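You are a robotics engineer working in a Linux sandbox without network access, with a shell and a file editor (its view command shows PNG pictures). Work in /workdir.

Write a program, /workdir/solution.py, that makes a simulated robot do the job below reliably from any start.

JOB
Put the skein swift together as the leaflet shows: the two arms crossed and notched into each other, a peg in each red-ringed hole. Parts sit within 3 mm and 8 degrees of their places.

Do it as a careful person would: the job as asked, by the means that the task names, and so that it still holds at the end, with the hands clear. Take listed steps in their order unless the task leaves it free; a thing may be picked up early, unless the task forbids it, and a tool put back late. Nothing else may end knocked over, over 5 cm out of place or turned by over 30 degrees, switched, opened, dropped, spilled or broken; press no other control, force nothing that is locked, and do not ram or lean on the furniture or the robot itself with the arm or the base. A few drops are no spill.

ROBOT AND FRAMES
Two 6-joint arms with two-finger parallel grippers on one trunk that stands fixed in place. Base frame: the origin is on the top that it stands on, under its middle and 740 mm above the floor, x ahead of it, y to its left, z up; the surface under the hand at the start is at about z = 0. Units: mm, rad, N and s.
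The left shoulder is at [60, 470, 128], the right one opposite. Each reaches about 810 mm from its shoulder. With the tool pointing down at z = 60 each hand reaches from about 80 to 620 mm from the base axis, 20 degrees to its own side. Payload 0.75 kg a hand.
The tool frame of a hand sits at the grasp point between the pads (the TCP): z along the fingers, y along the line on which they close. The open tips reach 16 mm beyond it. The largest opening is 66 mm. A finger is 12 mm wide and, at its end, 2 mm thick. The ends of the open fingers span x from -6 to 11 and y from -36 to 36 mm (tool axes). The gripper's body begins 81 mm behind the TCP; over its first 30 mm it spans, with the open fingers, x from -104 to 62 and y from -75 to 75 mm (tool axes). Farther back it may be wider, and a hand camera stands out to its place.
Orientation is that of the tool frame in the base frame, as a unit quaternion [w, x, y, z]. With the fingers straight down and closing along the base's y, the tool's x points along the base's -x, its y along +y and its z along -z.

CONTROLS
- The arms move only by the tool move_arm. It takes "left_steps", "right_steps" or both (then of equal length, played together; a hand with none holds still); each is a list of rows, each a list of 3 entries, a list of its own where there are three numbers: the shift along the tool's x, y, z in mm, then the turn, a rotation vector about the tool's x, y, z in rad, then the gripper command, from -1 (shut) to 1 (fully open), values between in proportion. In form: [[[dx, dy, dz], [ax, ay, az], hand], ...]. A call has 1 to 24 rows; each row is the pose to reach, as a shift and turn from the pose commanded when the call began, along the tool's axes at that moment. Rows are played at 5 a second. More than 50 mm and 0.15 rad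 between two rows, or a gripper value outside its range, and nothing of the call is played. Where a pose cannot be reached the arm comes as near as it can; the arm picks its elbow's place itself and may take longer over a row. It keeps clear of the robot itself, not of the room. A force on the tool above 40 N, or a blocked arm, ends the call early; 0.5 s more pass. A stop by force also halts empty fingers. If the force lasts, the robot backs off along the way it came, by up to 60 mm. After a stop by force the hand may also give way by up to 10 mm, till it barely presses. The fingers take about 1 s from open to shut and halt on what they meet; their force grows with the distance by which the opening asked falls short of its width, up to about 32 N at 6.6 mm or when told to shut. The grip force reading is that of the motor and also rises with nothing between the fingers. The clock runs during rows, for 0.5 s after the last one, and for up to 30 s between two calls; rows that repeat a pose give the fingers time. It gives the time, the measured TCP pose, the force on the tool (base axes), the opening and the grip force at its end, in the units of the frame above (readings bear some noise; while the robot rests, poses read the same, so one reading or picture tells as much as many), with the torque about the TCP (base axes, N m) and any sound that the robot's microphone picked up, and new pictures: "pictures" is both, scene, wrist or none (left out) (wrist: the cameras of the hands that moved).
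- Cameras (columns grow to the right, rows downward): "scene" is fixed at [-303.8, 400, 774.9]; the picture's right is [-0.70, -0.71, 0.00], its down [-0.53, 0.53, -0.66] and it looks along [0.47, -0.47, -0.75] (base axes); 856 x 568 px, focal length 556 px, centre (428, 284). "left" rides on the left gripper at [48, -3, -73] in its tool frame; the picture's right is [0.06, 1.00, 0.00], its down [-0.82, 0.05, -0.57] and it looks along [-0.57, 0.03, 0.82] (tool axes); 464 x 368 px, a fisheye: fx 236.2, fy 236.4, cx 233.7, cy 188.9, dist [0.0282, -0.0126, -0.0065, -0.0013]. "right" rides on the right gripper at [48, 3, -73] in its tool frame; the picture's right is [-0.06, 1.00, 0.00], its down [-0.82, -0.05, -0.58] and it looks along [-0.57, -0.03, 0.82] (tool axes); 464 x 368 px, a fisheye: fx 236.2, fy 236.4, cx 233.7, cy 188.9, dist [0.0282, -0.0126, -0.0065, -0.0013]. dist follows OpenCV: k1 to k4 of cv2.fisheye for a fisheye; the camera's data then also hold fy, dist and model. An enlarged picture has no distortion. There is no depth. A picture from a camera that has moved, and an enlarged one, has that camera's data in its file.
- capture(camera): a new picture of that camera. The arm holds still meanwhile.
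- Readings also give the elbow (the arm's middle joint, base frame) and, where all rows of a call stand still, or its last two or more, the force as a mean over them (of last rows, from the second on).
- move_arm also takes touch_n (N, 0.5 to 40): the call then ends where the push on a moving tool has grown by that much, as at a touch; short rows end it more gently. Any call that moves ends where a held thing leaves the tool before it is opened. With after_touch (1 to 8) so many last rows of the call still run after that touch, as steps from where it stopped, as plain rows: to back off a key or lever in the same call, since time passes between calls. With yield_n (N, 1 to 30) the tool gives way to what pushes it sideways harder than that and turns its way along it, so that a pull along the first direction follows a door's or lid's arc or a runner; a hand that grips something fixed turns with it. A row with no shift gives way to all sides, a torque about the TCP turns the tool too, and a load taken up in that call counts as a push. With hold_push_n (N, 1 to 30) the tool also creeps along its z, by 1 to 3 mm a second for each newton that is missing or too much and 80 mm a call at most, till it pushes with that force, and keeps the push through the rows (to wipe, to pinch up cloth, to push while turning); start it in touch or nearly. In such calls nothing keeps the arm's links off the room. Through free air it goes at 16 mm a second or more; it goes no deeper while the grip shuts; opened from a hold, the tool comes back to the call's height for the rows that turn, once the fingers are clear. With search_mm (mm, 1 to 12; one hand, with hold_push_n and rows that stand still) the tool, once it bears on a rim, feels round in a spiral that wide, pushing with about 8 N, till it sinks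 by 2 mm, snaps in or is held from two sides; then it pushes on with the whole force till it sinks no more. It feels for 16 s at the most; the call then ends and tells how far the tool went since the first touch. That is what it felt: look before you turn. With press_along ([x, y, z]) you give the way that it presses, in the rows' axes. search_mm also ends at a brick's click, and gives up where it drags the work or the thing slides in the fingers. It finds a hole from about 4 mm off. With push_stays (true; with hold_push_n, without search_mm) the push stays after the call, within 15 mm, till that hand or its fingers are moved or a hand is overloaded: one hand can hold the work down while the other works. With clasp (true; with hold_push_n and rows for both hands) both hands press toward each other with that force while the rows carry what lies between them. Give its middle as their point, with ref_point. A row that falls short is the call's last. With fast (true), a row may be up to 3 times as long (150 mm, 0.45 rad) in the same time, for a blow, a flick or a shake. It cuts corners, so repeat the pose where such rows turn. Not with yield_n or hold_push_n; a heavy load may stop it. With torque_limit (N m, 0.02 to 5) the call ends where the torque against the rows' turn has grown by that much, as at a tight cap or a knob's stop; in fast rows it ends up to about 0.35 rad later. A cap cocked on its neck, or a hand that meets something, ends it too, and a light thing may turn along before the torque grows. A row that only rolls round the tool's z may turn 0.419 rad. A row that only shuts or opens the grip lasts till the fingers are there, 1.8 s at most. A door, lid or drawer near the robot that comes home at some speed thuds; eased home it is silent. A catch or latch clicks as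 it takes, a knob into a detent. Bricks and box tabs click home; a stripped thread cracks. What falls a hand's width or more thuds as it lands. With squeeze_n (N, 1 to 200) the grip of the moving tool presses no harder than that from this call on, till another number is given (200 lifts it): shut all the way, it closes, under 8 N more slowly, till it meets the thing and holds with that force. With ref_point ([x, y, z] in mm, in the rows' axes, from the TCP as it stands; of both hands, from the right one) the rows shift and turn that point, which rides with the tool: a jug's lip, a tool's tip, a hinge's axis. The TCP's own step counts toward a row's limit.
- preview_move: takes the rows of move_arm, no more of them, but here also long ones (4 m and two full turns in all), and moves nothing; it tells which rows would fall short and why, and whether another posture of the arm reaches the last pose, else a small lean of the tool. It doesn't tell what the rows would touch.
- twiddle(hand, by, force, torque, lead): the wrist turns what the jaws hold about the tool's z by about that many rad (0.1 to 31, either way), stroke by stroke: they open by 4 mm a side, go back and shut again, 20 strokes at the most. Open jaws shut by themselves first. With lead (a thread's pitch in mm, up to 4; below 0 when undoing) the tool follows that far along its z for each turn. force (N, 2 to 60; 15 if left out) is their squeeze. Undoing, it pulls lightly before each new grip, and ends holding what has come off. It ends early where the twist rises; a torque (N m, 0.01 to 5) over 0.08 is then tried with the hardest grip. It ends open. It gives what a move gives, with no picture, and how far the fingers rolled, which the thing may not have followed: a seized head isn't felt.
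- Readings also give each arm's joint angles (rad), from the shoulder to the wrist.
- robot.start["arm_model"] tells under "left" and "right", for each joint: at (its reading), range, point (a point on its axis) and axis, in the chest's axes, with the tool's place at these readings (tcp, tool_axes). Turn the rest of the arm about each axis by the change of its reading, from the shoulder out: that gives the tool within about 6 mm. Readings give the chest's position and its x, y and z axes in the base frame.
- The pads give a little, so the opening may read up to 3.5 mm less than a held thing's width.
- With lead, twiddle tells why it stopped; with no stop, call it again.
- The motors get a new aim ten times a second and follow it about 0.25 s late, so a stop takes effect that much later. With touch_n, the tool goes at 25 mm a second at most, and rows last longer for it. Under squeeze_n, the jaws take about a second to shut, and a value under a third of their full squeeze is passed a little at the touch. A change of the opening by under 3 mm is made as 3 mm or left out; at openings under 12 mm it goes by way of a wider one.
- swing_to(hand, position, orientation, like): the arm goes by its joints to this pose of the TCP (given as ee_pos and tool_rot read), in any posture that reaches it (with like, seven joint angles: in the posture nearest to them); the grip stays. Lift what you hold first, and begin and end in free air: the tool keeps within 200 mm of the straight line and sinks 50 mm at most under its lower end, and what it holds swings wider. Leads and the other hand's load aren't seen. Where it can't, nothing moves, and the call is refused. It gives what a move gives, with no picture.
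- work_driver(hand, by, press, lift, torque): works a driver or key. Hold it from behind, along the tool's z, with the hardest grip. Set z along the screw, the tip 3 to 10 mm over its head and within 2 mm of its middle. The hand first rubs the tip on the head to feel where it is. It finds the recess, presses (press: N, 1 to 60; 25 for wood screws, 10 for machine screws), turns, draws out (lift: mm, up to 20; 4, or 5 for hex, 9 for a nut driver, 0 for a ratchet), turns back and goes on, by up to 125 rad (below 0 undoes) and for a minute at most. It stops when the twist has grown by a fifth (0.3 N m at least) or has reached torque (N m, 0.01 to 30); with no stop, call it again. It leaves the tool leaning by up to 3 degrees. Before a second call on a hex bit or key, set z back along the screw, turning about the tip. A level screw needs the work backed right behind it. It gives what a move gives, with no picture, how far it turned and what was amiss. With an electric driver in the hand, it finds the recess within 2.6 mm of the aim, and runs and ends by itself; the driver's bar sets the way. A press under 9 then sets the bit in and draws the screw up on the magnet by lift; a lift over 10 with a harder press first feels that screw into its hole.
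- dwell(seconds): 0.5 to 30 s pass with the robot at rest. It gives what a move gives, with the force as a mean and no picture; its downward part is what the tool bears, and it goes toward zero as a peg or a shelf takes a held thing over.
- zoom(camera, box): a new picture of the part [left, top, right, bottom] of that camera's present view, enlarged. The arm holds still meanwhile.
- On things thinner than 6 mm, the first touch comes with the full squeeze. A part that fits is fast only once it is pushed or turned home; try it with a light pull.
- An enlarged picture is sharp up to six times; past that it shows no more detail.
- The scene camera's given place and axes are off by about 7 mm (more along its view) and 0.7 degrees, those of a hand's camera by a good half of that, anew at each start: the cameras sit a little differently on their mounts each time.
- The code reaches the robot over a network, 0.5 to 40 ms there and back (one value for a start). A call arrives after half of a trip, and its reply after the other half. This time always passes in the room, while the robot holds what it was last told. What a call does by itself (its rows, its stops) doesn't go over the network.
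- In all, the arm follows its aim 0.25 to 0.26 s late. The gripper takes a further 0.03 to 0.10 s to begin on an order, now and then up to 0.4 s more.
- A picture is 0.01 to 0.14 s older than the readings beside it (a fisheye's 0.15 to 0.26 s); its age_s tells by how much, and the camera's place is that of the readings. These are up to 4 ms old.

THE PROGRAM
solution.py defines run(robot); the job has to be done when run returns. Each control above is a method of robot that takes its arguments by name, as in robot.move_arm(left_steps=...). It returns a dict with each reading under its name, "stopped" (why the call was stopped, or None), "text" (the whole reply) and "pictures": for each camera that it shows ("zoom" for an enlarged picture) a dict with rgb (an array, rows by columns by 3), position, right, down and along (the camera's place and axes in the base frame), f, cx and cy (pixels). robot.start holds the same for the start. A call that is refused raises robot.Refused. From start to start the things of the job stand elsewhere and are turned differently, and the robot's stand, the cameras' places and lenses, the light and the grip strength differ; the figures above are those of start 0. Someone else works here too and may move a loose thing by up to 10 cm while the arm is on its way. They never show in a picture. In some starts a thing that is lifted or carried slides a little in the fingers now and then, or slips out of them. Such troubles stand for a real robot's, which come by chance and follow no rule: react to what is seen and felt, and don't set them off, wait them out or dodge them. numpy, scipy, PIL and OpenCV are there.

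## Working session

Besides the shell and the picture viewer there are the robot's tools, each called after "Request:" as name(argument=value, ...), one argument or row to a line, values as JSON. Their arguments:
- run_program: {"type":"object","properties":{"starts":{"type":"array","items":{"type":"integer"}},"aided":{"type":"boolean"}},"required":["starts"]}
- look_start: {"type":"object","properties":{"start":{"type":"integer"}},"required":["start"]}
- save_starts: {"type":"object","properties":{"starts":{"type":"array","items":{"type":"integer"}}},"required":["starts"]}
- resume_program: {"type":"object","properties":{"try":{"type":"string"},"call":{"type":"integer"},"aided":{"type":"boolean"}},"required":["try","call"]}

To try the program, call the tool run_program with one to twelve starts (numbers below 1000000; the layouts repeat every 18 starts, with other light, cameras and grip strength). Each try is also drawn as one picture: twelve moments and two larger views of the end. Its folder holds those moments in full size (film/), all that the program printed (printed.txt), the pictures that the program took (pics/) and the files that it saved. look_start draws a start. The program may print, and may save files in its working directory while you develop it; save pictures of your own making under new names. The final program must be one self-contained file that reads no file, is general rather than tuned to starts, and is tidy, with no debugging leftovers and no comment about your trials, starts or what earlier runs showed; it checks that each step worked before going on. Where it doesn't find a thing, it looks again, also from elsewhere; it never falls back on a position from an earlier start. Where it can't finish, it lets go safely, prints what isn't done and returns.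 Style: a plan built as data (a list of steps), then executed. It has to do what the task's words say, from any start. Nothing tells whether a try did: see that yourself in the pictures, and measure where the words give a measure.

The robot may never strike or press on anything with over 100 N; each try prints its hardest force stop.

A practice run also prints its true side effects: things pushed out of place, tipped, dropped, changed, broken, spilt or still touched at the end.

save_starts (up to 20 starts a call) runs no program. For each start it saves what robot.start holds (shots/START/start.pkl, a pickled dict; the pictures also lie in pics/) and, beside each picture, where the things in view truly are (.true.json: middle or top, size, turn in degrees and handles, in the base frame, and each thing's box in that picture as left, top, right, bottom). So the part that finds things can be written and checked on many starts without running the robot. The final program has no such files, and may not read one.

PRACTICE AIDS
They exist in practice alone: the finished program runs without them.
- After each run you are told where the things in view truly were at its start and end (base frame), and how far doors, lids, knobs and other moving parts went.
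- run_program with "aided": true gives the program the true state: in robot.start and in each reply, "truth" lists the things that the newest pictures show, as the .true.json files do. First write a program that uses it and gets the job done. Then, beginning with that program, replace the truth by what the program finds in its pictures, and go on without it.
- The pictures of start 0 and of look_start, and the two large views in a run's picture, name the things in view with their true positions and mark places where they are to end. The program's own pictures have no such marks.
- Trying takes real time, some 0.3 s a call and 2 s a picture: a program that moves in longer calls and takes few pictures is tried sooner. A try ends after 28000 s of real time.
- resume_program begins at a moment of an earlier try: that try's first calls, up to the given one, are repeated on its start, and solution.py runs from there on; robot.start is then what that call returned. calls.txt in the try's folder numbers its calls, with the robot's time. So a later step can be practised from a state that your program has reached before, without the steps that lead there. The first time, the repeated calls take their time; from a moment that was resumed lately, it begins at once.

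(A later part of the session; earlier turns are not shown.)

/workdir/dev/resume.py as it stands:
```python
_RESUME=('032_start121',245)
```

```bash
cd /workdir && ls && ls dev bak runs | head -120 && wc -l src/*.py && cat dev/build.sh dev/res.sh dev/hook.py
```

```text
__pycache__
bak
dev
pics
runs
shots
solution.py
src
start0
v
bak:
final1.py
src_0110
src_1600
src_1610
src_1650
src_2045
src_2140
src_2310
src_final1

dev:
base.py
build.sh
d1.py
d2.py
d3.py
e1.py
e10.py
e11.py
e2.py
e3.py
e4.py
e5.py
e6.py
e7.py
e8.py
e9.py
ed.py
fits.pkl
hook.py
k1.py
k2.py
k3.py
kin.py
lib.py
m1.py
m10.py
m2.py
m3.py
m4.py
m5.py
m6.py
m7.py
m8.py
m9.py
mc.py
mont.py
n1.py
p1.py
p2.py
p3.py
peg.txt
pics.py
reg.py
res.sh
resume.py
rp.py
s1.py
s2.py
show.py
st.py
tools.py
vis0.py

runs:
002_start4
003_start1
003_start15
004_start15
005_start0
006_start0
007_start0
008_start0
008_start11
008_start7
009_start13
009_start16
009_start2
009_start3
009_start5
009_start8
010_start5
011_start0
012_start0
012_start9
013_start0
013_start1
013_start3
014_start10
014_start11
014_start12
014_start14
014_start15
014_start16
014_start2
014_start4
014_start5
014_start6
014_start7
014_start8
015_start0
016_start10
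016_start11
016_start12
016_start13
016_start16
016_start17
016_start2
016_start5
016_start6
016_start7
016_start8
017_start5
018_start5
019_start5
020_start5
021_start23
021_start26
021_start28
  567 src/a_vision.py
  206 src/b_robot.py
  448 src/c_table.py
  582 src/d_steps.py
 1803 total
#!/bin/bash
# usage: build.sh [extra files]  -> solution.py
cd /workdir; cat src/*.py "$@" > solution.py; python3 -m py_compile solution.py && wc -l solution.py
#!/bin/bash
# usage: res.sh run n [extra files]
cd /workdir; echo "_RESUME=('$1',$2)" > dev/resume.py; shift 2; dev/build.sh dev/hook.py dev/resume.py "$@"


# ======== dev hook
import pickle, time as _time, os, traceback, io
np.set_printoptions(precision=1,suppress=True,linewidth=170)
_S={'n':0,'fit':None,'pic':0,'log':[],'truth':None,'views':[],'cks':{},'picks':0}
_RESUME=None; _INJECT=None
_out=open('debug.txt','w')
def say(*a):
    print(f"[{_S['n']}]",*a,file=_out,flush=True)
class Spy:
    def __init__(s,r): s.r=r; s.start=r.start; s.Refused=r.Refused
    def __getattr__(s,n):
        def f(**k):
            try: r=getattr(s.r,n)(**k)
            except Exception as e: say('REFUSED',n,str(e)[:200]); raise
            _S['n']+=1; _S['log'].append((n,k,{a:b for a,b in r.items() if a not in ('pictures','arm_model')}))
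            if r.get('truth'): _S['truth']=r['truth']
            if r.get('stopped'): say('STOPPED',r['stopped'])
            t=r.get('text','')
            for w in ('thud','click','sound','heard','out of reach'):
                if w in t.lower(): say('SOUND',[l[:200] for l in t.splitlines() if w in l.lower()]); break
            return r
        return f
class _P(pickle.Pickler):
    def persistent_id(s,o):
        if isinstance(o,type) and globals().get(o.__name__) is o and o.__module__==Job.__module__: return ('cls',o.__name__)
        if isinstance(o,Spy): return ('robot',)
        if isinstance(o,View): return ('lens',[h.side for h in _S['job'].hands if h.lens is o][0])
def _dumps(j):
    b=io.BytesIO(); _P(b).dump(j); return b.getvalue()
def _loads(b,robot):
    class U(pickle.Unpickler):
        def persistent_load(s,p): return globals()[p[1]] if p[0]=='cls' else robot if p[0]=='robot' else View(robot.start['pictures'][p[1]])
    J=U(io.BytesIO(b)).load()
    for t in (J.dark,J.pale): t.shape=ARMS[t.tone]
    return J
def _ps(p): return f"{p.t} yaw{p.yaw/DEG:.1f} ax{p.axis[:2]/DEG}"
_refine=refine
def refine(*a,**k):
    _S['fit']=_refine(*a,**k); _S['fits'].append(_S['fit']); return _S['fit']
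_S['fits']=[]
def _mark(view,thing,pose,ok):
    if not hasattr(view,'im'):
        view.im=view.rgb[...,::-1].copy(); view.no=_S['n']
        cv2.drawContours(view.im,cv2.findContours(view.hidden,cv2.RETR_LIST,cv2.CHAIN_APPROX_SIMPLE)[0],-1,(255,0,255))
        cv2.putText(view.im,str(view.no),(4,16),0,0.6,(0,255,255),2)
    if pose is not None:
        for u,v in contour(view,thing.shape,pose,_S['job'].others(thing.family()))[1]: cv2.circle(view.im,(int(u*16),int(v*16)),12,(255,255,0) if ok else (0,0,255),-1,cv2.LINE_AA,4)
    cv2.imwrite(f"o_{view.no:03d}.jpg",view.im,[1,88])
def _wrap_see(name):
    old=getattr(Job,name)
    def f(self,view,t,*a,**k):
        before=None if t.root.lost else t.pose; _S['fit']=None; _S['fits']=[]; t0=_time.process_time()
        _S['views'].append((_S['n'],name,t.name,view.pose.R,view.pose.t,_dumps(self)))
        ok=old(self,view,t,*a,**k); fit=_S['fit']
        if ok and _S['fits']: fit=min(_S['fits'][::-1],key=lambda x:round(np.abs(x.pose.t-t.pose.t).max(),3)) if name=='track' else fit
        d='' if before is None or not ok else f"d{t.pose.t-before.t}"
        say(f"  {name}{len(_S['fits']) if name=='track' and len(_S['fits'])>1 else ''} {t.name} {'ok' if ok else 'FAIL'}",'' if fit is None else f"s{fit.support:.2f} n{fit.count} e{fit.spread:.2f}",_ps(t.pose) if ok else '',d,f"{_time.process_time()-t0:.1f}s")
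        _mark(view,t,t.pose if ok else fit and fit.pose,ok); return ok
    setattr(Job,name,f)
for _n in ('spot','track','search','search_block','search_overturned'): _wrap_see(_n)
def _wrap(cls,name,show):
    old=getattr(cls,name)
    def f(self,*a,**k):
        t0=_time.process_time(); r=old(self,*a,**k); say(name,show(self,r,*a),f"{_time.process_time()-t0:.1f}s"); return r
    setattr(cls,name,f)
_wrap(Table,'learn',lambda j,r,*a:f"{j.hands[0].offsets/DEG} {j.hands[1].offsets/DEG} {j.scene_shift}")
_wrap(Job,'survey',lambda j,r,*a:' '.join(f"{t.name}{t.pose.t[:2]}{t.pose.yaw/DEG:.0f}" for t in j.known(j.pegs)))
_wrap(Hand,'find_mount',lambda h,r,*a:f"{h.side} {(h.given_mount.inv()@h.mount).t}")
_wrap(Hand,'grip',lambda h,r,*a:f"{h.side} {a} width {h.width}")
_wrap(Hand,'move',lambda h,r,q,*a:f"{h.side} tcp {h.pose.t} err {h.pose.t-h.forward(q).t} dq {(h.q-q)*1e3} F {_S['log'][-1][2][h.side+'_ft_force']} w {h.width}")
_wrap(Table,'route',lambda t,r,h,q:f"{h.side} {len(r)} -> {q}")
_wrap(Fitting,'watch',lambda f,r:f"MISS {r} yaw {wrap(2*(f.part.pose.yaw-f.seat.goal().yaw))/2/DEG:.1f} tilt {f.part.pose.axis[:2]/DEG}")
_wrap(Job,'best_turn',lambda j,r:f"{r/DEG:.0f} from {(j.dark.pose if j.on_pin.part else j.on_pin.goal()).yaw/DEG:.0f}")
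_wrap(Job,'turn_cross',lambda j,r,a:f"{j.active.side} now {j.dark.pose.yaw/DEG:.0f}")
_wrap(Job,'seek',lambda j,r,t:f"{t.name} {bool(r)}")
_wrap(Job,'choose',lambda j,r,*a:f"{r[0].hand.side} {r[0].part.name} seat {r[1] and j.seats.index(r[1])} pick {r[0].strain:.1f} total {j.total_strain(r[0],r[1],r[1].goal()) if r[1] else -1:.1f} lean {np.arctan2(r[0].grip.axis[0],-r[0].grip.axis[2])/DEG:.0f} at {r[0].grip.t}")
_wrap(Fitting,'lower',lambda j,r,*a:f"{r}")
_wrap(Fitting,'enter',lambda j,r,*a:f"{r}")
_wrap(Seat,'holds',lambda s,r,fit:f"{r} miss {s.miss(fit.pose)} tilt {angle_between(fit.pose.axis,s.goal().axis)/DEG:.1f} s{fit.support:.2f} e{fit.spread:.1f}")
_wrap(Hand,'stir',lambda h,r,q,p,rad:f"{rad} tcp {h.pose.t} F {_S['log'][-1][2][h.side+'_ft_force']}")
_wrap(Job,'see_load',lambda j,r,h:f"{h.side} {h.load.name} hold {_ps(h.load.place.inv())}")
_wrap(Job,'set_down',lambda j,r,h:"")
def _drop(hand,why):
    say('INJECT',why,hand.load.name,_ps(hand.load.pose)); print('inject',why,hand.load.name); keep=hand.opening; hand.grip(hand.load.opening); hand.opening=keep
    raise Trouble('dropped')
def _due(where,part):
    if not _INJECT: return False
    key=(where,'peg' if isinstance(part,Peg) else part.tone); _S[key]=_S.get(key,0)+1
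    return key+(_S[key],) in _INJECT
_settle=Hand.settle
def _s(self,q,pace=28.0):
    if self.load and pace==8.0 and _due('lift',self.load):
        self.move(self.inverse(self.pose.shifted((0,0,self.load.lift*(0.6+0.6*np.random.default_rng(int(1e4*abs(self.reading[0]))).random())))),8.0); _drop(self,'lift')
    _settle(self,q,pace)
Hand.settle=_s
_travel=Table.travel
def _t(self,hand,q):
    if hand.load and _due('carry',hand.load):
        r=self.route(hand,q); self.active=hand; hand.move(r[0] if len(r)>1 else (hand.q+q)/2,20.0); _drop(hand,'carry')
    _travel(self,hand,q)
Table.travel=_t
_line=Fitting.line_up
def _l(self):
    if _due('hover',self.part): _drop(self.hand,'hover')
    _line(self)
Fitting.line_up=_l
_frun=Fitting.run
def _f(self):
    if _due('near',self.part): _drop(self.hand,'near')
    _frun(self)
Fitting.run=_f
def checkpoint(j):
    _S['cks'][_S['n']]=_dumps(j); say('CHECKPOINT'); pickle.dump((_S['start'],_S['cks']),open('ck.pkl','wb'))
_Job=Job
_init=Job.__init__
def _i(self,robot):
    _S['job']=self
    if _RESUME:
        robot.start,cks=pickle.load(open(f'/workdir/runs/{_RESUME[0]}/ck.pkl','rb')); _S['n']=_RESUME[1]
        self.__dict__.update(_loads(cks[_RESUME[1]],robot).__dict__); Thing.stays=itertools.count(1000+10*_S['n'])
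    else: _init(self,robot)
    _S['start']=robot.start
Job.__init__=_i
def attempt(what,action):
    checkpoint(_S['job'])
    try: action()
    except Trouble as trouble: print(f"{what}: {trouble}"); return False
    except Exception: print(what,traceback.format_exc()[-700:]); return False
    return True
_print=print
def print(*a,**k):
    if 'file' not in k: say('PRINT',*a); a=(f"[{_S['n']}]",)+a
    _print(*a,**k)
_run=run
def run(robot):
    try: _run(Spy(robot))
    except Exception: print(traceback.format_exc()[-1500:])
    pickle.dump((_S['log'],_S['views']),open('log.pkl','wb')); print('robot time',[r['time'] for _,_,r in _S['log'] if 'time' in r][-1],'cpu',round(_time.process_time()))
```

```bash
cd /workdir && cat src/d_steps.py
```

```text
# ---------------------------------------------------------------- putting a part in its place

class Seat:
    """Where one of parts belongs: at place on base.

    Coming down, the part's point mate meets the base entry mm above that; from stand_off the camera sees both.
    """

    def __init__(self, parts, base, place, mate, entry, stand_off, keyed=False):
        self.parts, self.base, self.place, self.mate = parts, base, place, np.array(mate, float)
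        self.entry, self.stand_off, self.keyed = entry, np.array(stand_off, float), keyed
        self.mouth = np.r_[place.t[:2], base.top]

    @property
    def part(self):
        """The part that sits in it, if any."""
        return next((part for part in self.parts if part.base is self.base and np.linalg.norm(part.place.t - self.place.t) < 30), None)

    def goal(self):
        return upright(self.base.pose, self.mouth) @ self.place

    def miss(self, pose):
        """Where the mating point of a part with this pose is, counted from where it belongs."""
        return pose(self.mate) - self.goal()(self.mate)

    def holds(self, fit):
        """Whether a part that was seen like this sits in the seat."""
        goal = self.goal()
        askew = abs(np.sin(fit.pose.yaw - goal.yaw)) if self.keyed else 0
        return np.abs(self.miss(fit.pose)).max() < 3.0 + fit.spread and angle_between(fit.pose.axis, goal.axis) < 8 * DEG and askew < 0.1


class Fitting:
    """Putting a hand's load into a seat, under the eye of that hand's camera.

    Under its push the soft arm creeps outward, so it aims a little short of the seat.
    """
    HOVER = 8.0

    def __init__(self, table, hand, seat, spin):
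        self.table, self.hand, self.part, self.seat, self.spin = table, hand, hand.load, seat, spin
        self.short = self.part.creep * unit((hand.shoulder - seat.goal().t) * (1, 1, 0))

    def tool(self, offset):
        """The tool pose that has the part at an offset from its place."""
        return self.seat.goal() @ self.spin @ Pose(None, offset) @ self.part.place.inv()

    def posture(self, height):
        return self.hand.inverse(self.tool(height * UP))

    def watch(self):
        """See the part and its seat in one picture; returns how far it is from its place."""
        part, seat = self.part, self.seat
        view = self.hand.look(np.vstack([part.pose(part.close_up), seat.goal()(part.seat_view)]))
        if not (self.table.track(view, part) and self.table.track(view, seat.base, seat.mouth)):
            raise Trouble(f"the {part.name} and the {seat.base.name} cannot both be seen")
        return seat.miss(part.pose)

    def onto_seat(self):
        """The posture that has the part right at the mouth of its seat, changing only the shoulder and the fine joints."""
        seat, goal = self.seat, self.seat.goal() @ self.spin
        joints, aim = [WAIST, WRIST_PITCH, SHOULDER] + [WRIST_ROLL] * seat.keyed, goal(seat.mate) + (seat.entry - 1) * UP + self.short

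        def error(angles):
            q[joints] = angles
            pose = self.hand.forward(q) @ self.part.place
            return np.r_[pose(seat.mate) - aim, [60 * wrap(pose.yaw - goal.yaw)] * seat.keyed]

        q = self.hand.q
        q[joints] = least_squares(error, q[joints], x_scale=0.01).x
        return q

    def line_up(self):
        """Nudge the hovering part sideways until a turn of the shoulder alone would bring it down into its seat."""
        hand, mate = self.hand, self.seat.mate
        self.watch()
        hand.relax()
        for tolerance in (0.7, 0.8, 0.9, 1.0, 1.2):
            q = self.onto_seat()
            q[SHOULDER] = hand.q[SHOULDER]
            if np.linalg.norm(((hand.forward(q) @ self.part.place)(mate) - self.part.pose(mate))[:2]) < tolerance:
                break
            hand.move(q, 3.0)
            hand.relax()

    def enter(self, widest):
        """Set the part on the mouth of its seat with a light push and stir it there until it sinks in."""
        hand, q = self.hand, self.hand.q
        q[SHOULDER] = self.onto_seat()[SHOULDER] + 4.0 / np.linalg.norm((hand.pose.t - hand.shoulder)[:2])
        hand.move(q, 3.0, may_touch=True)
        for radius in (0.5, 1.2, 2.0, 3.0, 4.0, np.inf):
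            if self.watch()[2] < self.seat.entry - 2.2:
                return True
            if radius > widest:
                return False
            hand.stir(self.onto_seat(), self.part.place(self.seat.mate), radius)

    def lower(self):
        """Bring the part down in its seat, bit by bit; False if it gets stuck on the way or would take a wide swing of the arm."""
        height, stalls = self.seat.miss(self.part.pose)[2], 0
        while height > 2.5 + stalls and stalls < 3:
            q = self.posture(max(height - 10, -2 - stalls))
            if np.abs(q - self.hand.q).max() > 0.25:
                return False
            self.hand.move(q, 3.0, may_touch=True)
            if stalls:
                self.hand.stir(q, self.part.place(self.seat.mate), 1.0)
            before, height = height, self.watch()[2]
            stalls += height > before - 1.5
        return height < 6.0

    def run(self):
        """Hover, line up, enter and lower; if the part does not go in, lift it and try again."""
        hand, above = self.hand, self.seat.entry + self.HOVER
        hand.move(self.posture(above + 8), 12.0)
        for retries in range(4):
            self.watch()
            hand.move(self.posture(above), 6.0)
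            self.line_up()
            if self.enter(self.part.stir_reach + retries / 2) and self.lower():
                return
            self.short *= 1.35
            hand.move(hand.inverse(hand.pose.shifted((above + 8 - self.seat.miss(self.part.pose)[2]) * UP)), 6.0)
        raise Trouble(f"the {self.part.name} does not go in")


# ---------------------------------------------------------------- the steps of the job

LOOKOUTS = [(65, 0.0), (45, 0.5), (80, 1.0), (20, 0.8)]
HEADINGS = np.arange(0, 360, 5) * DEG
TURNS = np.arange(-36, 37)
TURNED_TO = (np.arange(len(HEADINGS))[:, None] + TURNS) % len(HEADINGS)
DETOUR = 15.0
Way = namedtuple("Way", "strain hand part spin grip")


class Job(Table):
    """The actions that the plan is made of."""

    def __init__(self, robot):
        super().__init__(robot)
        self.on_pin = Seat([self.dark], self.foot, Pose.flat(0, 0, SEAT_HEIGHT), (0, 0, 0), PIN_TOP - SEAT_HEIGHT, (0, 50, 18))
        self.across = Seat([self.pale], self.dark, Pose.flat(0, 0, 0, np.pi / 2), (0, 0, ARM_HEIGHT / 2),
                           PIN_TOP - SEAT_HEIGHT - ARM_HEIGHT / 2, (0, 45, 20), keyed=True)
        self.rings = [Seat(self.pegs, arm, Pose.flat(x, 0, ARM_HEIGHT - TENON), (0, 0, 0), TENON, (-15, 32, 25))
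                      for arm in (self.dark, self.pale) for x in both(RING_AT)]
        self.seats = [self.on_pin, self.across] + self.rings
        self.surveyed, self.inspected, self.missing = False, False, []

    # -- finding things

    def lookout(self, hand, index):
        """Look down on the table from high up."""
        inward, far = LOOKOUTS[index]
        self.travel(hand, PARKED + (-hand.sign * inward * DEG, 0.3 * far, -0.35 * far, 0, 0, 0))

    def survey(self):
        """Find everything, and let each hand learn how it truly stands."""
        for hand in self.hands:
            q = hand.q
            while hand.forward(q).t[2] < 350:
                q[SHOULDER] -= 0.02
            hand.move(q)
            hand.move(PARKED)
        things = [self.foot, self.dark, self.pale, self.block, self.leaflet]
        view = self.scene()
        for thing in things:
            self.search(view, thing)
        for index, hand in itertools.product(range(len(LOOKOUTS)), self.hands):
            if index == 0 or any(thing.lost for thing in things):
                self.lookout(hand, index)
                if hand.mount is hand.given_mount:
                    hand.find_mount()
                view = hand.look()
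                for thing in things:
                    if thing.lost or not self.spot(view, thing, 45):
                        self.search(view, thing)
                    self.reconcile()
        missing = [thing.name for thing in things[:4] if thing.lost]
        if missing:
            raise Trouble("not found: " + ", ".join(missing))
        for hand in self.hands[::-1]:
            for view in self.views_of(hand, self.foot.pose(35 * UP), (230, 190)):
                if not self.spot(view, self.foot, 30):
                    self.search(view, self.foot)
                self.reconcile()
        self.surveyed = True

    def views_of(self, hand, point, distances, points=None):
        """Go and see a point from several sides, one for each distance."""
        taken = []
        for distance in distances:
            if self.go_and_face(hand, point, distance, taken):
                taken.append(hand.pose)
                yield hand.look(points)

    def views_round(self, point):
        """Ever more pictures of the table: first those that are to be had at once, then from near a point, then from all over."""
        hand = self.active
        yield hand.look()
        yield self.scene()
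        yield from self.views_of(hand, point, (240, 200))
        for index, other in itertools.product(range(len(LOOKOUTS)), [] if hand.load else self.hands):
            self.lookout(other, index)
            yield other.look()
            yield self.scene()

    def search_block(self, view, peg):
        """Look for a dropped peg where its colour does not tell: in the hole that it was over, or lying on the block."""
        rest, block = view.without([hull for other in self.known([peg]) if other in self.pegs for hull in other.hulls(3)]), self.block.pose
        holes = [block @ Pose.flat(x, y, BLOCK_HEIGHT - TENON) for x, y in BLOCK_HOLES] + [seat.goal() for seat in self.rings]
        standing = min(holes, key=lambda hole: np.linalg.norm((hole.t - peg.pose.t)[:2])) @ rocked(x=(-8, 0, 8), y=(-8, 0, 8))
        lying = block @ Pose.flat(0, 0, BLOCK_HEIGHT, peg.turns) @ peg.at_rest.shifted((-PEG_LENGTH / 2, 0, 0))
        for guesses, slack in ((standing, 12), (lying, 56)):
            fit = match(rest, peg.shape, guesses, slack, self.others([peg]))
            if fit.support > 0.75 and fit.count > 30:
                peg.move_to(None, fit.pose)
                return True
        return False

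    def search_overturned(self, view, bar):
        """Look near its last place for a bar that may have fallen on its side or back; the picture has to tell clearly how it lies."""
        rest, others = view.without([hull for other in self.known([bar]) for hull in other.hulls(3)]), self.others([bar])
        score, guess = likely_places(rest, OVERTURNED_ARM_LOOKS, bar.turns, bar.pose.t, 220.0)[0]
        if score < bar.least_score:
            return False
        *_, second, best = sorted((match(view, bar.shape, guess @ bar.wobble @ lie, 20, others) for lie in bar.lies), key=lambda fit: fit.support)
        found = best.support > max(0.7, second.support + 0.04) and best.count > 80 and bar.could_be(view, best, others)
        if found:
            bar.move_to(None, best.pose)
        return found

    def seek(self, thing):
        """Look for a thing from one place after another until it is found; a hand's camera can also tell how a part has fallen."""
        closer = self.search_block if thing in self.pegs else self.search_overturned if isinstance(thing, Arm) else None
        return any(self.search(view, thing) or closer and view.hand and closer(view, thing)
                   for view in self.views_round(thing.pose.t * (1, 1, 0)))

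    def locate(self, hand, thing):
        """See a thing afresh from where the hand is; if it has gone from its place, start over."""
        before, view = thing.pose, hand.look(np.vstack(thing.hulls(45)))
        if not self.spot(view, thing, 45):
            self.missing.append(thing.root)
        elif np.linalg.norm(thing.pose.t - before.t) < 25:
            return view
        raise Trouble(f"the {thing.name} is not where it was")

    # -- choosing

    def picking_strain(self, hand, part, grip, poses):
        """The strain of taking a part with a grip from each of the poses, in each of its spins; the fingers should close level."""
        tools = poses.each(part.spins) @ grip
        slant = np.abs(tools.R[..., 2, 1])
        level, strain = slant < 0.2, np.full(slant.shape, np.inf)
        at, before = (self.strain(hand, tools[level] @ Pose(None, -back * UP), part.least_opening,
                                  touching=(part, part.base, "table"), room=17.0) for back in (0, 60))
        strain[level] = at + 0.3 * before + (slant[level] / 0.1) ** 2
        return strain

    def seating_strain(self, hand, part, hold, seat, goals):
        """The strain of bringing a held part to each of the goals, in each of its spins."""
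        poses, touching = goals.each(part.spins), (seat.base, self.foot, self.dark, self.pale, "table")
        return sum(share * self.strain(hand, poses.shifted(UP * height) @ hold.inv(), part.opening, part, hold, touching=touching)
                   for share, height in ((0.7, 0.0), (0.3, seat.entry + 25)))

    def pickings(self, parts, grasps):
        """For each hand and grasp the best way to take one of the parts; one that is held comes first, then one that has strayed."""
        for hand in self.hands:
            if hand.load in parts:
                return [Way(0.0, hand, hand.load, Pose(), hand.load.place.inv())]
        ways, loose = [], [part for part in self.known() if part in parts and part.base in (None, self.block)]
        for hand, (grip, reluctance) in itertools.product(self.hands, grasps if loose else []):
            strains = [(self.picking_strain(hand, part, grip, part.stance) + 3 * bool(part.base), part) for part in loose]
            strain, part = min(strains, key=lambda item: item[0].min())
            if np.isfinite(strain.min()):
                ways.append(Way(strain.min() + reluctance, hand, part, part.spins[strain.argmin()], grip))
        return sorted(ways, key=lambda way: way.strain)

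    def resting_place(self, hand, part, grip):
        """The strain of laying a part on the best free spot and of bringing it from there to a seat, and its poses as let go and at rest."""
        x, y, yaw = grid(range(120, 401, 40), range(-320, 321, 40), np.arange(0, 360, 30) * DEG).T
        spots = Pose(about(2, yaw), np.c_[x, y, 0 * x])
        seats, options = [seat for seat in self.seats if part in seat.parts and not seat.part], [(np.inf, None, None)]
        for release, rest, reluctance in part.rests:
            laying = self.strain(hand, spots @ release @ grip, part.opening, part, grip.inv(), touching=("table",), room=40.0) + reluctance
            good = np.isfinite(laying) & (laying < laying.min() + 6)
            onward, poses = np.full(good.sum(), 200.0), spots[good] @ rest
            for taker, (regrip, reluctance) in itertools.product(self.hands, part.grasps):
                seating = min([100.0] + [self.seating_strain(taker, part, regrip.inv(), seat, seat.goal()).min() for seat in seats])
                onward = np.minimum(onward, self.picking_strain(taker, part, regrip, poses).min(-1) + reluctance + seating)
            options += zip(laying[good] + onward, spots[good] @ release, poses)
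        return min(options, key=lambda option: option[0])

    def total_strain(self, way, seat, goals):
        return way.strain + self.seating_strain(way.hand, way.part, way.grip.inv(), seat, goals).min(-1)

    def turning_strain(self, *bars):
        """The strain of each of TURNS from each of HEADINGS, given the bars' poses at these; infinite where they would hit something."""
        cross = [self.dark, self.pale] + self.foot.family()
        solids = [solid for owner, solid in self.obstacles(self.active, None) if owner not in cross]
        gaps = np.min([(distances(poses(Arm.balls[:, :3]), solids) - Arm.balls[:, 3:]).min((1, 2)) for poses in bars], 0)
        free = (gaps > 3)[TURNED_TO] | (TURNS == 0)
        hits = np.cumsum(~free, axis=1)
        return np.where(free & (hits == hits[:, TURNS == 0]), 3.0 * (TURNS != 0) + 0.08 * np.abs(TURNS), np.inf)

    def best_turn(self):
        """How far the cross had best be turned for the next part, so that it and all later ones are easy to put in."""
        poses, strains = {self.foot: upright(self.foot.pose) @ Pose.flat(0, 0, 0, HEADINGS)}, {}
        for seat in self.seats:
            goals = poses[seat.parts[0]] = poses[seat.base] @ (seat.part or seat).place
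            if not seat.part:
                by_way = [self.total_strain(way, seat, goals) for way in self.pickings(seat.parts, seat.parts[0].grasps)]
                strains[seat] = np.min([np.full(len(HEADINGS), 100.0)] + by_way, 0)

        def eased(turning, strain):
            return (turning + strain[TURNED_TO]).min(1)

        alone, crossed = self.turning_strain(poses[self.dark]), self.turning_strain(poses[self.dark], poses[self.pale])
        rings = [strains[seat] for seat in self.rings if not seat.part]
        turning, strain = crossed[0], np.min(rings, 0)
        if not self.across.part:
            turning, strain = alone[0], strains[self.across] + sum(eased(crossed, ring) for ring in rings)
        if not self.on_pin.part:
            turning, strain = 0.0, strains[self.on_pin] + eased(alone, strain)
        return TURNS[np.argmin(turning + strain[TURNS])] * HEADINGS[1]

    def choose(self, seats):
        """The free seat that is easiest to fill and the way to do it; or no seat, if the part had better be laid elsewhere first."""
        parts = seats[0].parts
        options = [(self.total_strain(way, seat, seat.goal()), way, seat) for way in self.pickings(parts, parts[0].grasps)
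                   for seat in seats if not seat.part]
        if all(strain > DETOUR for strain, _, _ in options):
            options += [(DETOUR + way.strain + self.resting_place(way.hand, way.part, way.grip)[0], way, None)
                        for way in self.pickings(parts, parts[0].handholds)[:4]]
        strain, way, seat = min(options, key=lambda option: option[0], default=(np.inf, None, None))
        if np.isinf(strain):
            raise Trouble("no hand can fetch the part and bring it to its place")
        return way, seat

    # -- handling

    def turn_cross(self, angle):
        """Push the cross round on its pin with shut fingers, by a stroke of 45 degrees at most."""
        angles, foot = np.linspace(0, np.clip(angle, -45 * DEG, 45 * DEG), 6), self.foot.pose
        pushes, ways = self.dark.pushes(angle)
        pairs = list(itertools.product(self.hands, [seat.part for seat in (self.on_pin, self.across) if seat.part]))
        strains = 0
        for turned, tools in [(a, pushes) for a in angles] + [(0, pushes.shifted(height * UP - 14 * ways)) for height in (0, 70)]:
            self.foot.put(foot @ Pose.flat(0, 0, 0, turned))
            strains += np.array([self.strain(hand, upright(bar.pose) @ tools, 0.0, touching=(bar,)) for hand, bar in pairs])
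        if np.isinf(strains.min()):
            raise Trouble("no hand can turn the cross")
        pair, best = np.unravel_index(strains.argmin(), strains.shape)
        (hand, bar), push, way = pairs[pair], pushes[best], ways[best]

        def posture(back, height):
            return hand.inverse(upright(bar.pose) @ push.shifted(height * UP - back * way))

        hand.opening = 0.0
        self.travel(hand, posture(14, 70))
        self.locate(hand, bar)
        hand.move(posture(14, 25), 12.0)
        hand.settle(posture(14, 0), 8.0)
        for step in np.diff(angles):
            self.foot.put(self.foot.pose @ Pose.flat(0, 0, 0, step))
            hand.move(posture(0, 0), 5.0, may_touch=True)
        for height in (0, 30, 70):
            hand.move(posture(12, height), 12.0)
        self.locate(hand, bar)

    def suit_heading(self):
        """Choose how the cross is to lie for the next part; if it is on the pin already, turn it there."""
        if not self.on_pin.part:
            self.foot.put(self.foot.pose @ Pose.flat(0, 0, 0, self.best_turn()))
            return
        for _ in range(4):
            if any(hand.load for hand in self.hands) or not (angle := self.best_turn()):
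                break
            self.turn_cross(angle)

    def pick(self, way):
        """Bring the fingers round a part under the eye of the hand's camera, take it and lift it."""
        _, hand, part, spin, grip = way

        def tool(back):
            return part.stance @ spin @ grip @ Pose(None, -back * UP)

        hand.opening = part.opening
        self.travel(hand, hand.inverse(tool(70)))
        view = self.locate(hand, part.root)
        if np.isinf(self.picking_strain(hand, part, spin @ grip, part.stance)[0]):
            raise Trouble(f"there is no room to take the {part.name} this way")
        room = self.clearance(hand, hand.inverse(tool(0)), part.least_opening, touching=(part, part.base, "table"))
        hand.opening = min(part.least_opening + room, part.opening)
        for back in (part.clear_of_tips, 0, 0, 0, None):
            if not self.track(view, part, part.pivot):
                self.missing.append(part)
                raise Trouble(f"the {part.name} was lost from sight")
            if back is None or np.abs(tool(0).local(hand.pose.t) / (2.0, 1.0, 2.5)).max() < 1:
                break
            hand.settle(hand.inverse(tool(back)), 15.0)
            view = hand.look((part.stance @ spin)(part.close_up))
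        hand.grip(0.0)
        if not part.widths[0] < hand.width < part.widths[1]:
            raise Trouble(f"the fingers did not close on the {part.name}")
        part.move_to(hand, hand.pose.inv() @ part.stance @ spin)
        hand.setbacks = 0
        hand.settle(hand.inverse(hand.pose.shifted(part.lift * UP)), 8.0)

    def see_load(self, hand):
        """Make sure that the hand still holds its load, and see how."""
        part = hand.load
        if not part.widths[0] < hand.width < part.widths[1]:
            raise Trouble(f"the {part.name} has left the fingers")
        if not self.track(hand.look(part.pose(part.close_up)), part, afresh=True):
            raise Trouble(f"the {part.name} cannot be made out in the fingers")

    def bring(self, hand, seat):
        """Carry the hand's load to a seat, put it in and let go."""
        part = hand.load
        self.see_load(hand)
        strain = self.seating_strain(hand, part, part.place, seat, seat.goal())
        if np.isinf(strain.min()):
            raise Trouble(f"the {part.name} cannot be brought to its place as it is held")
        fitting = Fitting(self, hand, seat, part.spins[strain.argmin()])
        stand_offs = [fitting.tool(seat.stand_off * (1, side, 1) + seat.entry * UP) for side in (1, -1)]
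        self.travel(hand, hand.inverse(min(stand_offs, key=lambda tool: self.strain(hand, tool[None])[0])))
        self.see_load(hand)
        self.locate(hand, seat.base)
        fitting.run()
        self.let_go(hand, seat.base, seat.place @ fitting.spin)

    def let_go(self, hand, base, place):
        """Open the fingers and draw them back from their load, which is now at place on base."""
        hand.grip(hand.load.opening)
        hand.load.move_to(base, place)
        hand.move(hand.inverse(hand.pose @ Pose(None, -35 * UP)), 8.0, may_touch=True)
        hand.move(hand.inverse(hand.pose @ Pose(None, -35 * UP)), 15.0)

    def check(self, seat):
        """See that a seat's part sits in it, if need be from several sides; if it does not, it counts as loose again."""
        hand, part, fit = self.active, seat.part, None
        points = np.vstack([*part.hulls(12), seat.goal()(part.seat_view)])
        for view in itertools.chain([hand.look(points)], self.views_of(hand, part.pose(part.pivot), (130, 160, 130), points)):
            if self.spot(view, seat.base, 20):
                fit = self.fit_near(view, [part], part.pose, 8) or fit
                if fit and seat.holds(fit):
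                    return
        if fit and not part.riders:
            part.move_to(None, fit.pose)
        elif not part.riders:
            self.lose(part)
        raise Trouble(f"the {part.name} does not sit in its place")

    def fill(self, seats):
        """Fetch a part, put it in one of the seats and see that it sits there."""
        self.inspected = False
        self.suit_heading()
        way, seat = self.choose(seats)
        if not way.hand.load:
            self.pick(way)
        if seat:
            self.bring(way.hand, seat)
            self.check(seat)
        else:
            self.see_load(way.hand)
            self.set_down(way.hand)

    def inspect(self):
        """Look over the finished swift."""
        self.go_and_face(self.active, self.foot.pose(60 * UP), 260)
        for seat in self.seats:
            self.check(seat)
        self.inspected = True

    # -- getting out of trouble

    def lose(self, part):
        """Note that a part has to be sought."""
        part.move_to(None, part.pose)
        part.lost = True
        self.missing.append(part)

    def set_down(self, hand):
        """Lay the hand's load on a free spot of the table and let go."""
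        part = hand.load
        _, release, rest = self.resting_place(hand, part, part.place.inv())
        if rest is None:
            raise Trouble(f"there is no room to lay down the {part.name}")
        tool = release @ part.place.inv()
        self.travel(hand, hand.inverse(tool.shifted(45 * UP)))
        hand.settle(hand.inverse(tool.shifted(10 * UP)), 8.0)
        hand.move(hand.inverse(tool.shifted(-UP)), 3.0, may_touch=True)
        self.let_go(hand, None, rest)

    def set_straight_down(self, hand):
        """Lower the hand's load where it is, as far as there is room, and let go."""
        depth = 0.0
        while self.clearance(hand, hand.inverse(hand.pose.shifted(-(depth + 2) * UP))) > -1:
            depth += 2
        hand.move(hand.inverse(hand.pose.shifted(-depth * UP)), 5.0, may_touch=True)
        self.let_go(hand, None, hand.load.pose)

    def rise(self, hand):
        """Lift the hand straight up till it is clear of everything."""
        for step in range(5):
            if hand.pose.t[2] < 200 and (step < 2 or self.clearance(hand, hand.q) < 16):
                hand.move(hand.inverse(hand.pose.shifted(22 * UP)), 8.0, may_touch=True)

    def recover(self):
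        """Take stock after a setback, get the working hand clear and seek what is missing.

        A part that keeps giving trouble is laid down, to be taken anew.
        """
        hand, part = self.active, self.active.load
        hand.shunned.append(hand.goal)
        hand.setbacks += 1
        hand.grip(0.0 if part else max(hand.opening, Arm.opening))
        if part and not part.widths[0] < hand.width < part.widths[1]:
            self.lose(part)
            hand.grip(part.opening)
        self.rise(hand)
        if hand.load and hand.setbacks >= part.patience:
            self.set_down(hand)
        self.missing = [thing for thing in dict.fromkeys(self.missing) if not self.seek(thing) and thing.lost]

    def withdraw(self):
        """Lay down whatever is still held, on a free spot or else right below the hand, and park both arms."""
        for hand in self.hands:
            if hand.load:
                attempt(f"lay down the {hand.load.name}", partial(self.set_down, hand))
            if hand.load:
                self.set_straight_down(hand)
            self.park(hand)

    def withdrawn(self):
        return all(hand.parked and not hand.load for hand in self.hands)


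# ---------------------------------------------------------------- the plan

Step = namedtuple("Step", "what do done tries")


def make_plan(job):
    """The steps in the leaflet's order, each with its action, the test of whether it is done, and how often it may be tried."""
    def filling(what, seats, count):
        return Step(what, partial(job.fill, seats), lambda: sum(bool(seat.part) for seat in seats) >= count, 12)

    return [Step("find the parts", job.survey, lambda: job.surveyed, 3),
            filling("put the dark arm on the foot's pin", [job.on_pin], 1),
            filling("notch the pale arm into the dark one", [job.across], 1),
            *[filling(f"put peg {n} of 4 in a red-ringed hole", job.rings, n) for n in (1, 2, 3, 4)],
            Step("look over the swift", job.inspect, lambda: job.inspected, 3),
            Step("take the hands away", job.withdraw, job.withdrawn, 3)]


def attempt(what, action):
    """Whether the action ran through; if not, say why."""
    try:
        action()
    except Exception as trouble:
        print(f"{what}: {trouble}")
        return False
    return True


def run(robot):
    """Always do the first step that is not done; when it has used up its tries, or the arms keep knocking, only the last step is left."""
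    job = Job(robot)
    plan = make_plan(job)
    tries = {step.what: step.tries for step in plan}
    while undone := [step for step in plan if not step.done()]:
        step = undone[0] if tries[undone[0].what] and sum(hand.knocks for hand in job.hands) < 4 else plan[-1]
        if step.done() or not tries[step.what]:
            break
        tries[step.what] -= 1
        if not attempt(step.what, step.do):
            attempt("get clear", job.recover)
    print("Not done: " + "; ".join(step.what for step in undone) if undone else "The swift is put together.")
```

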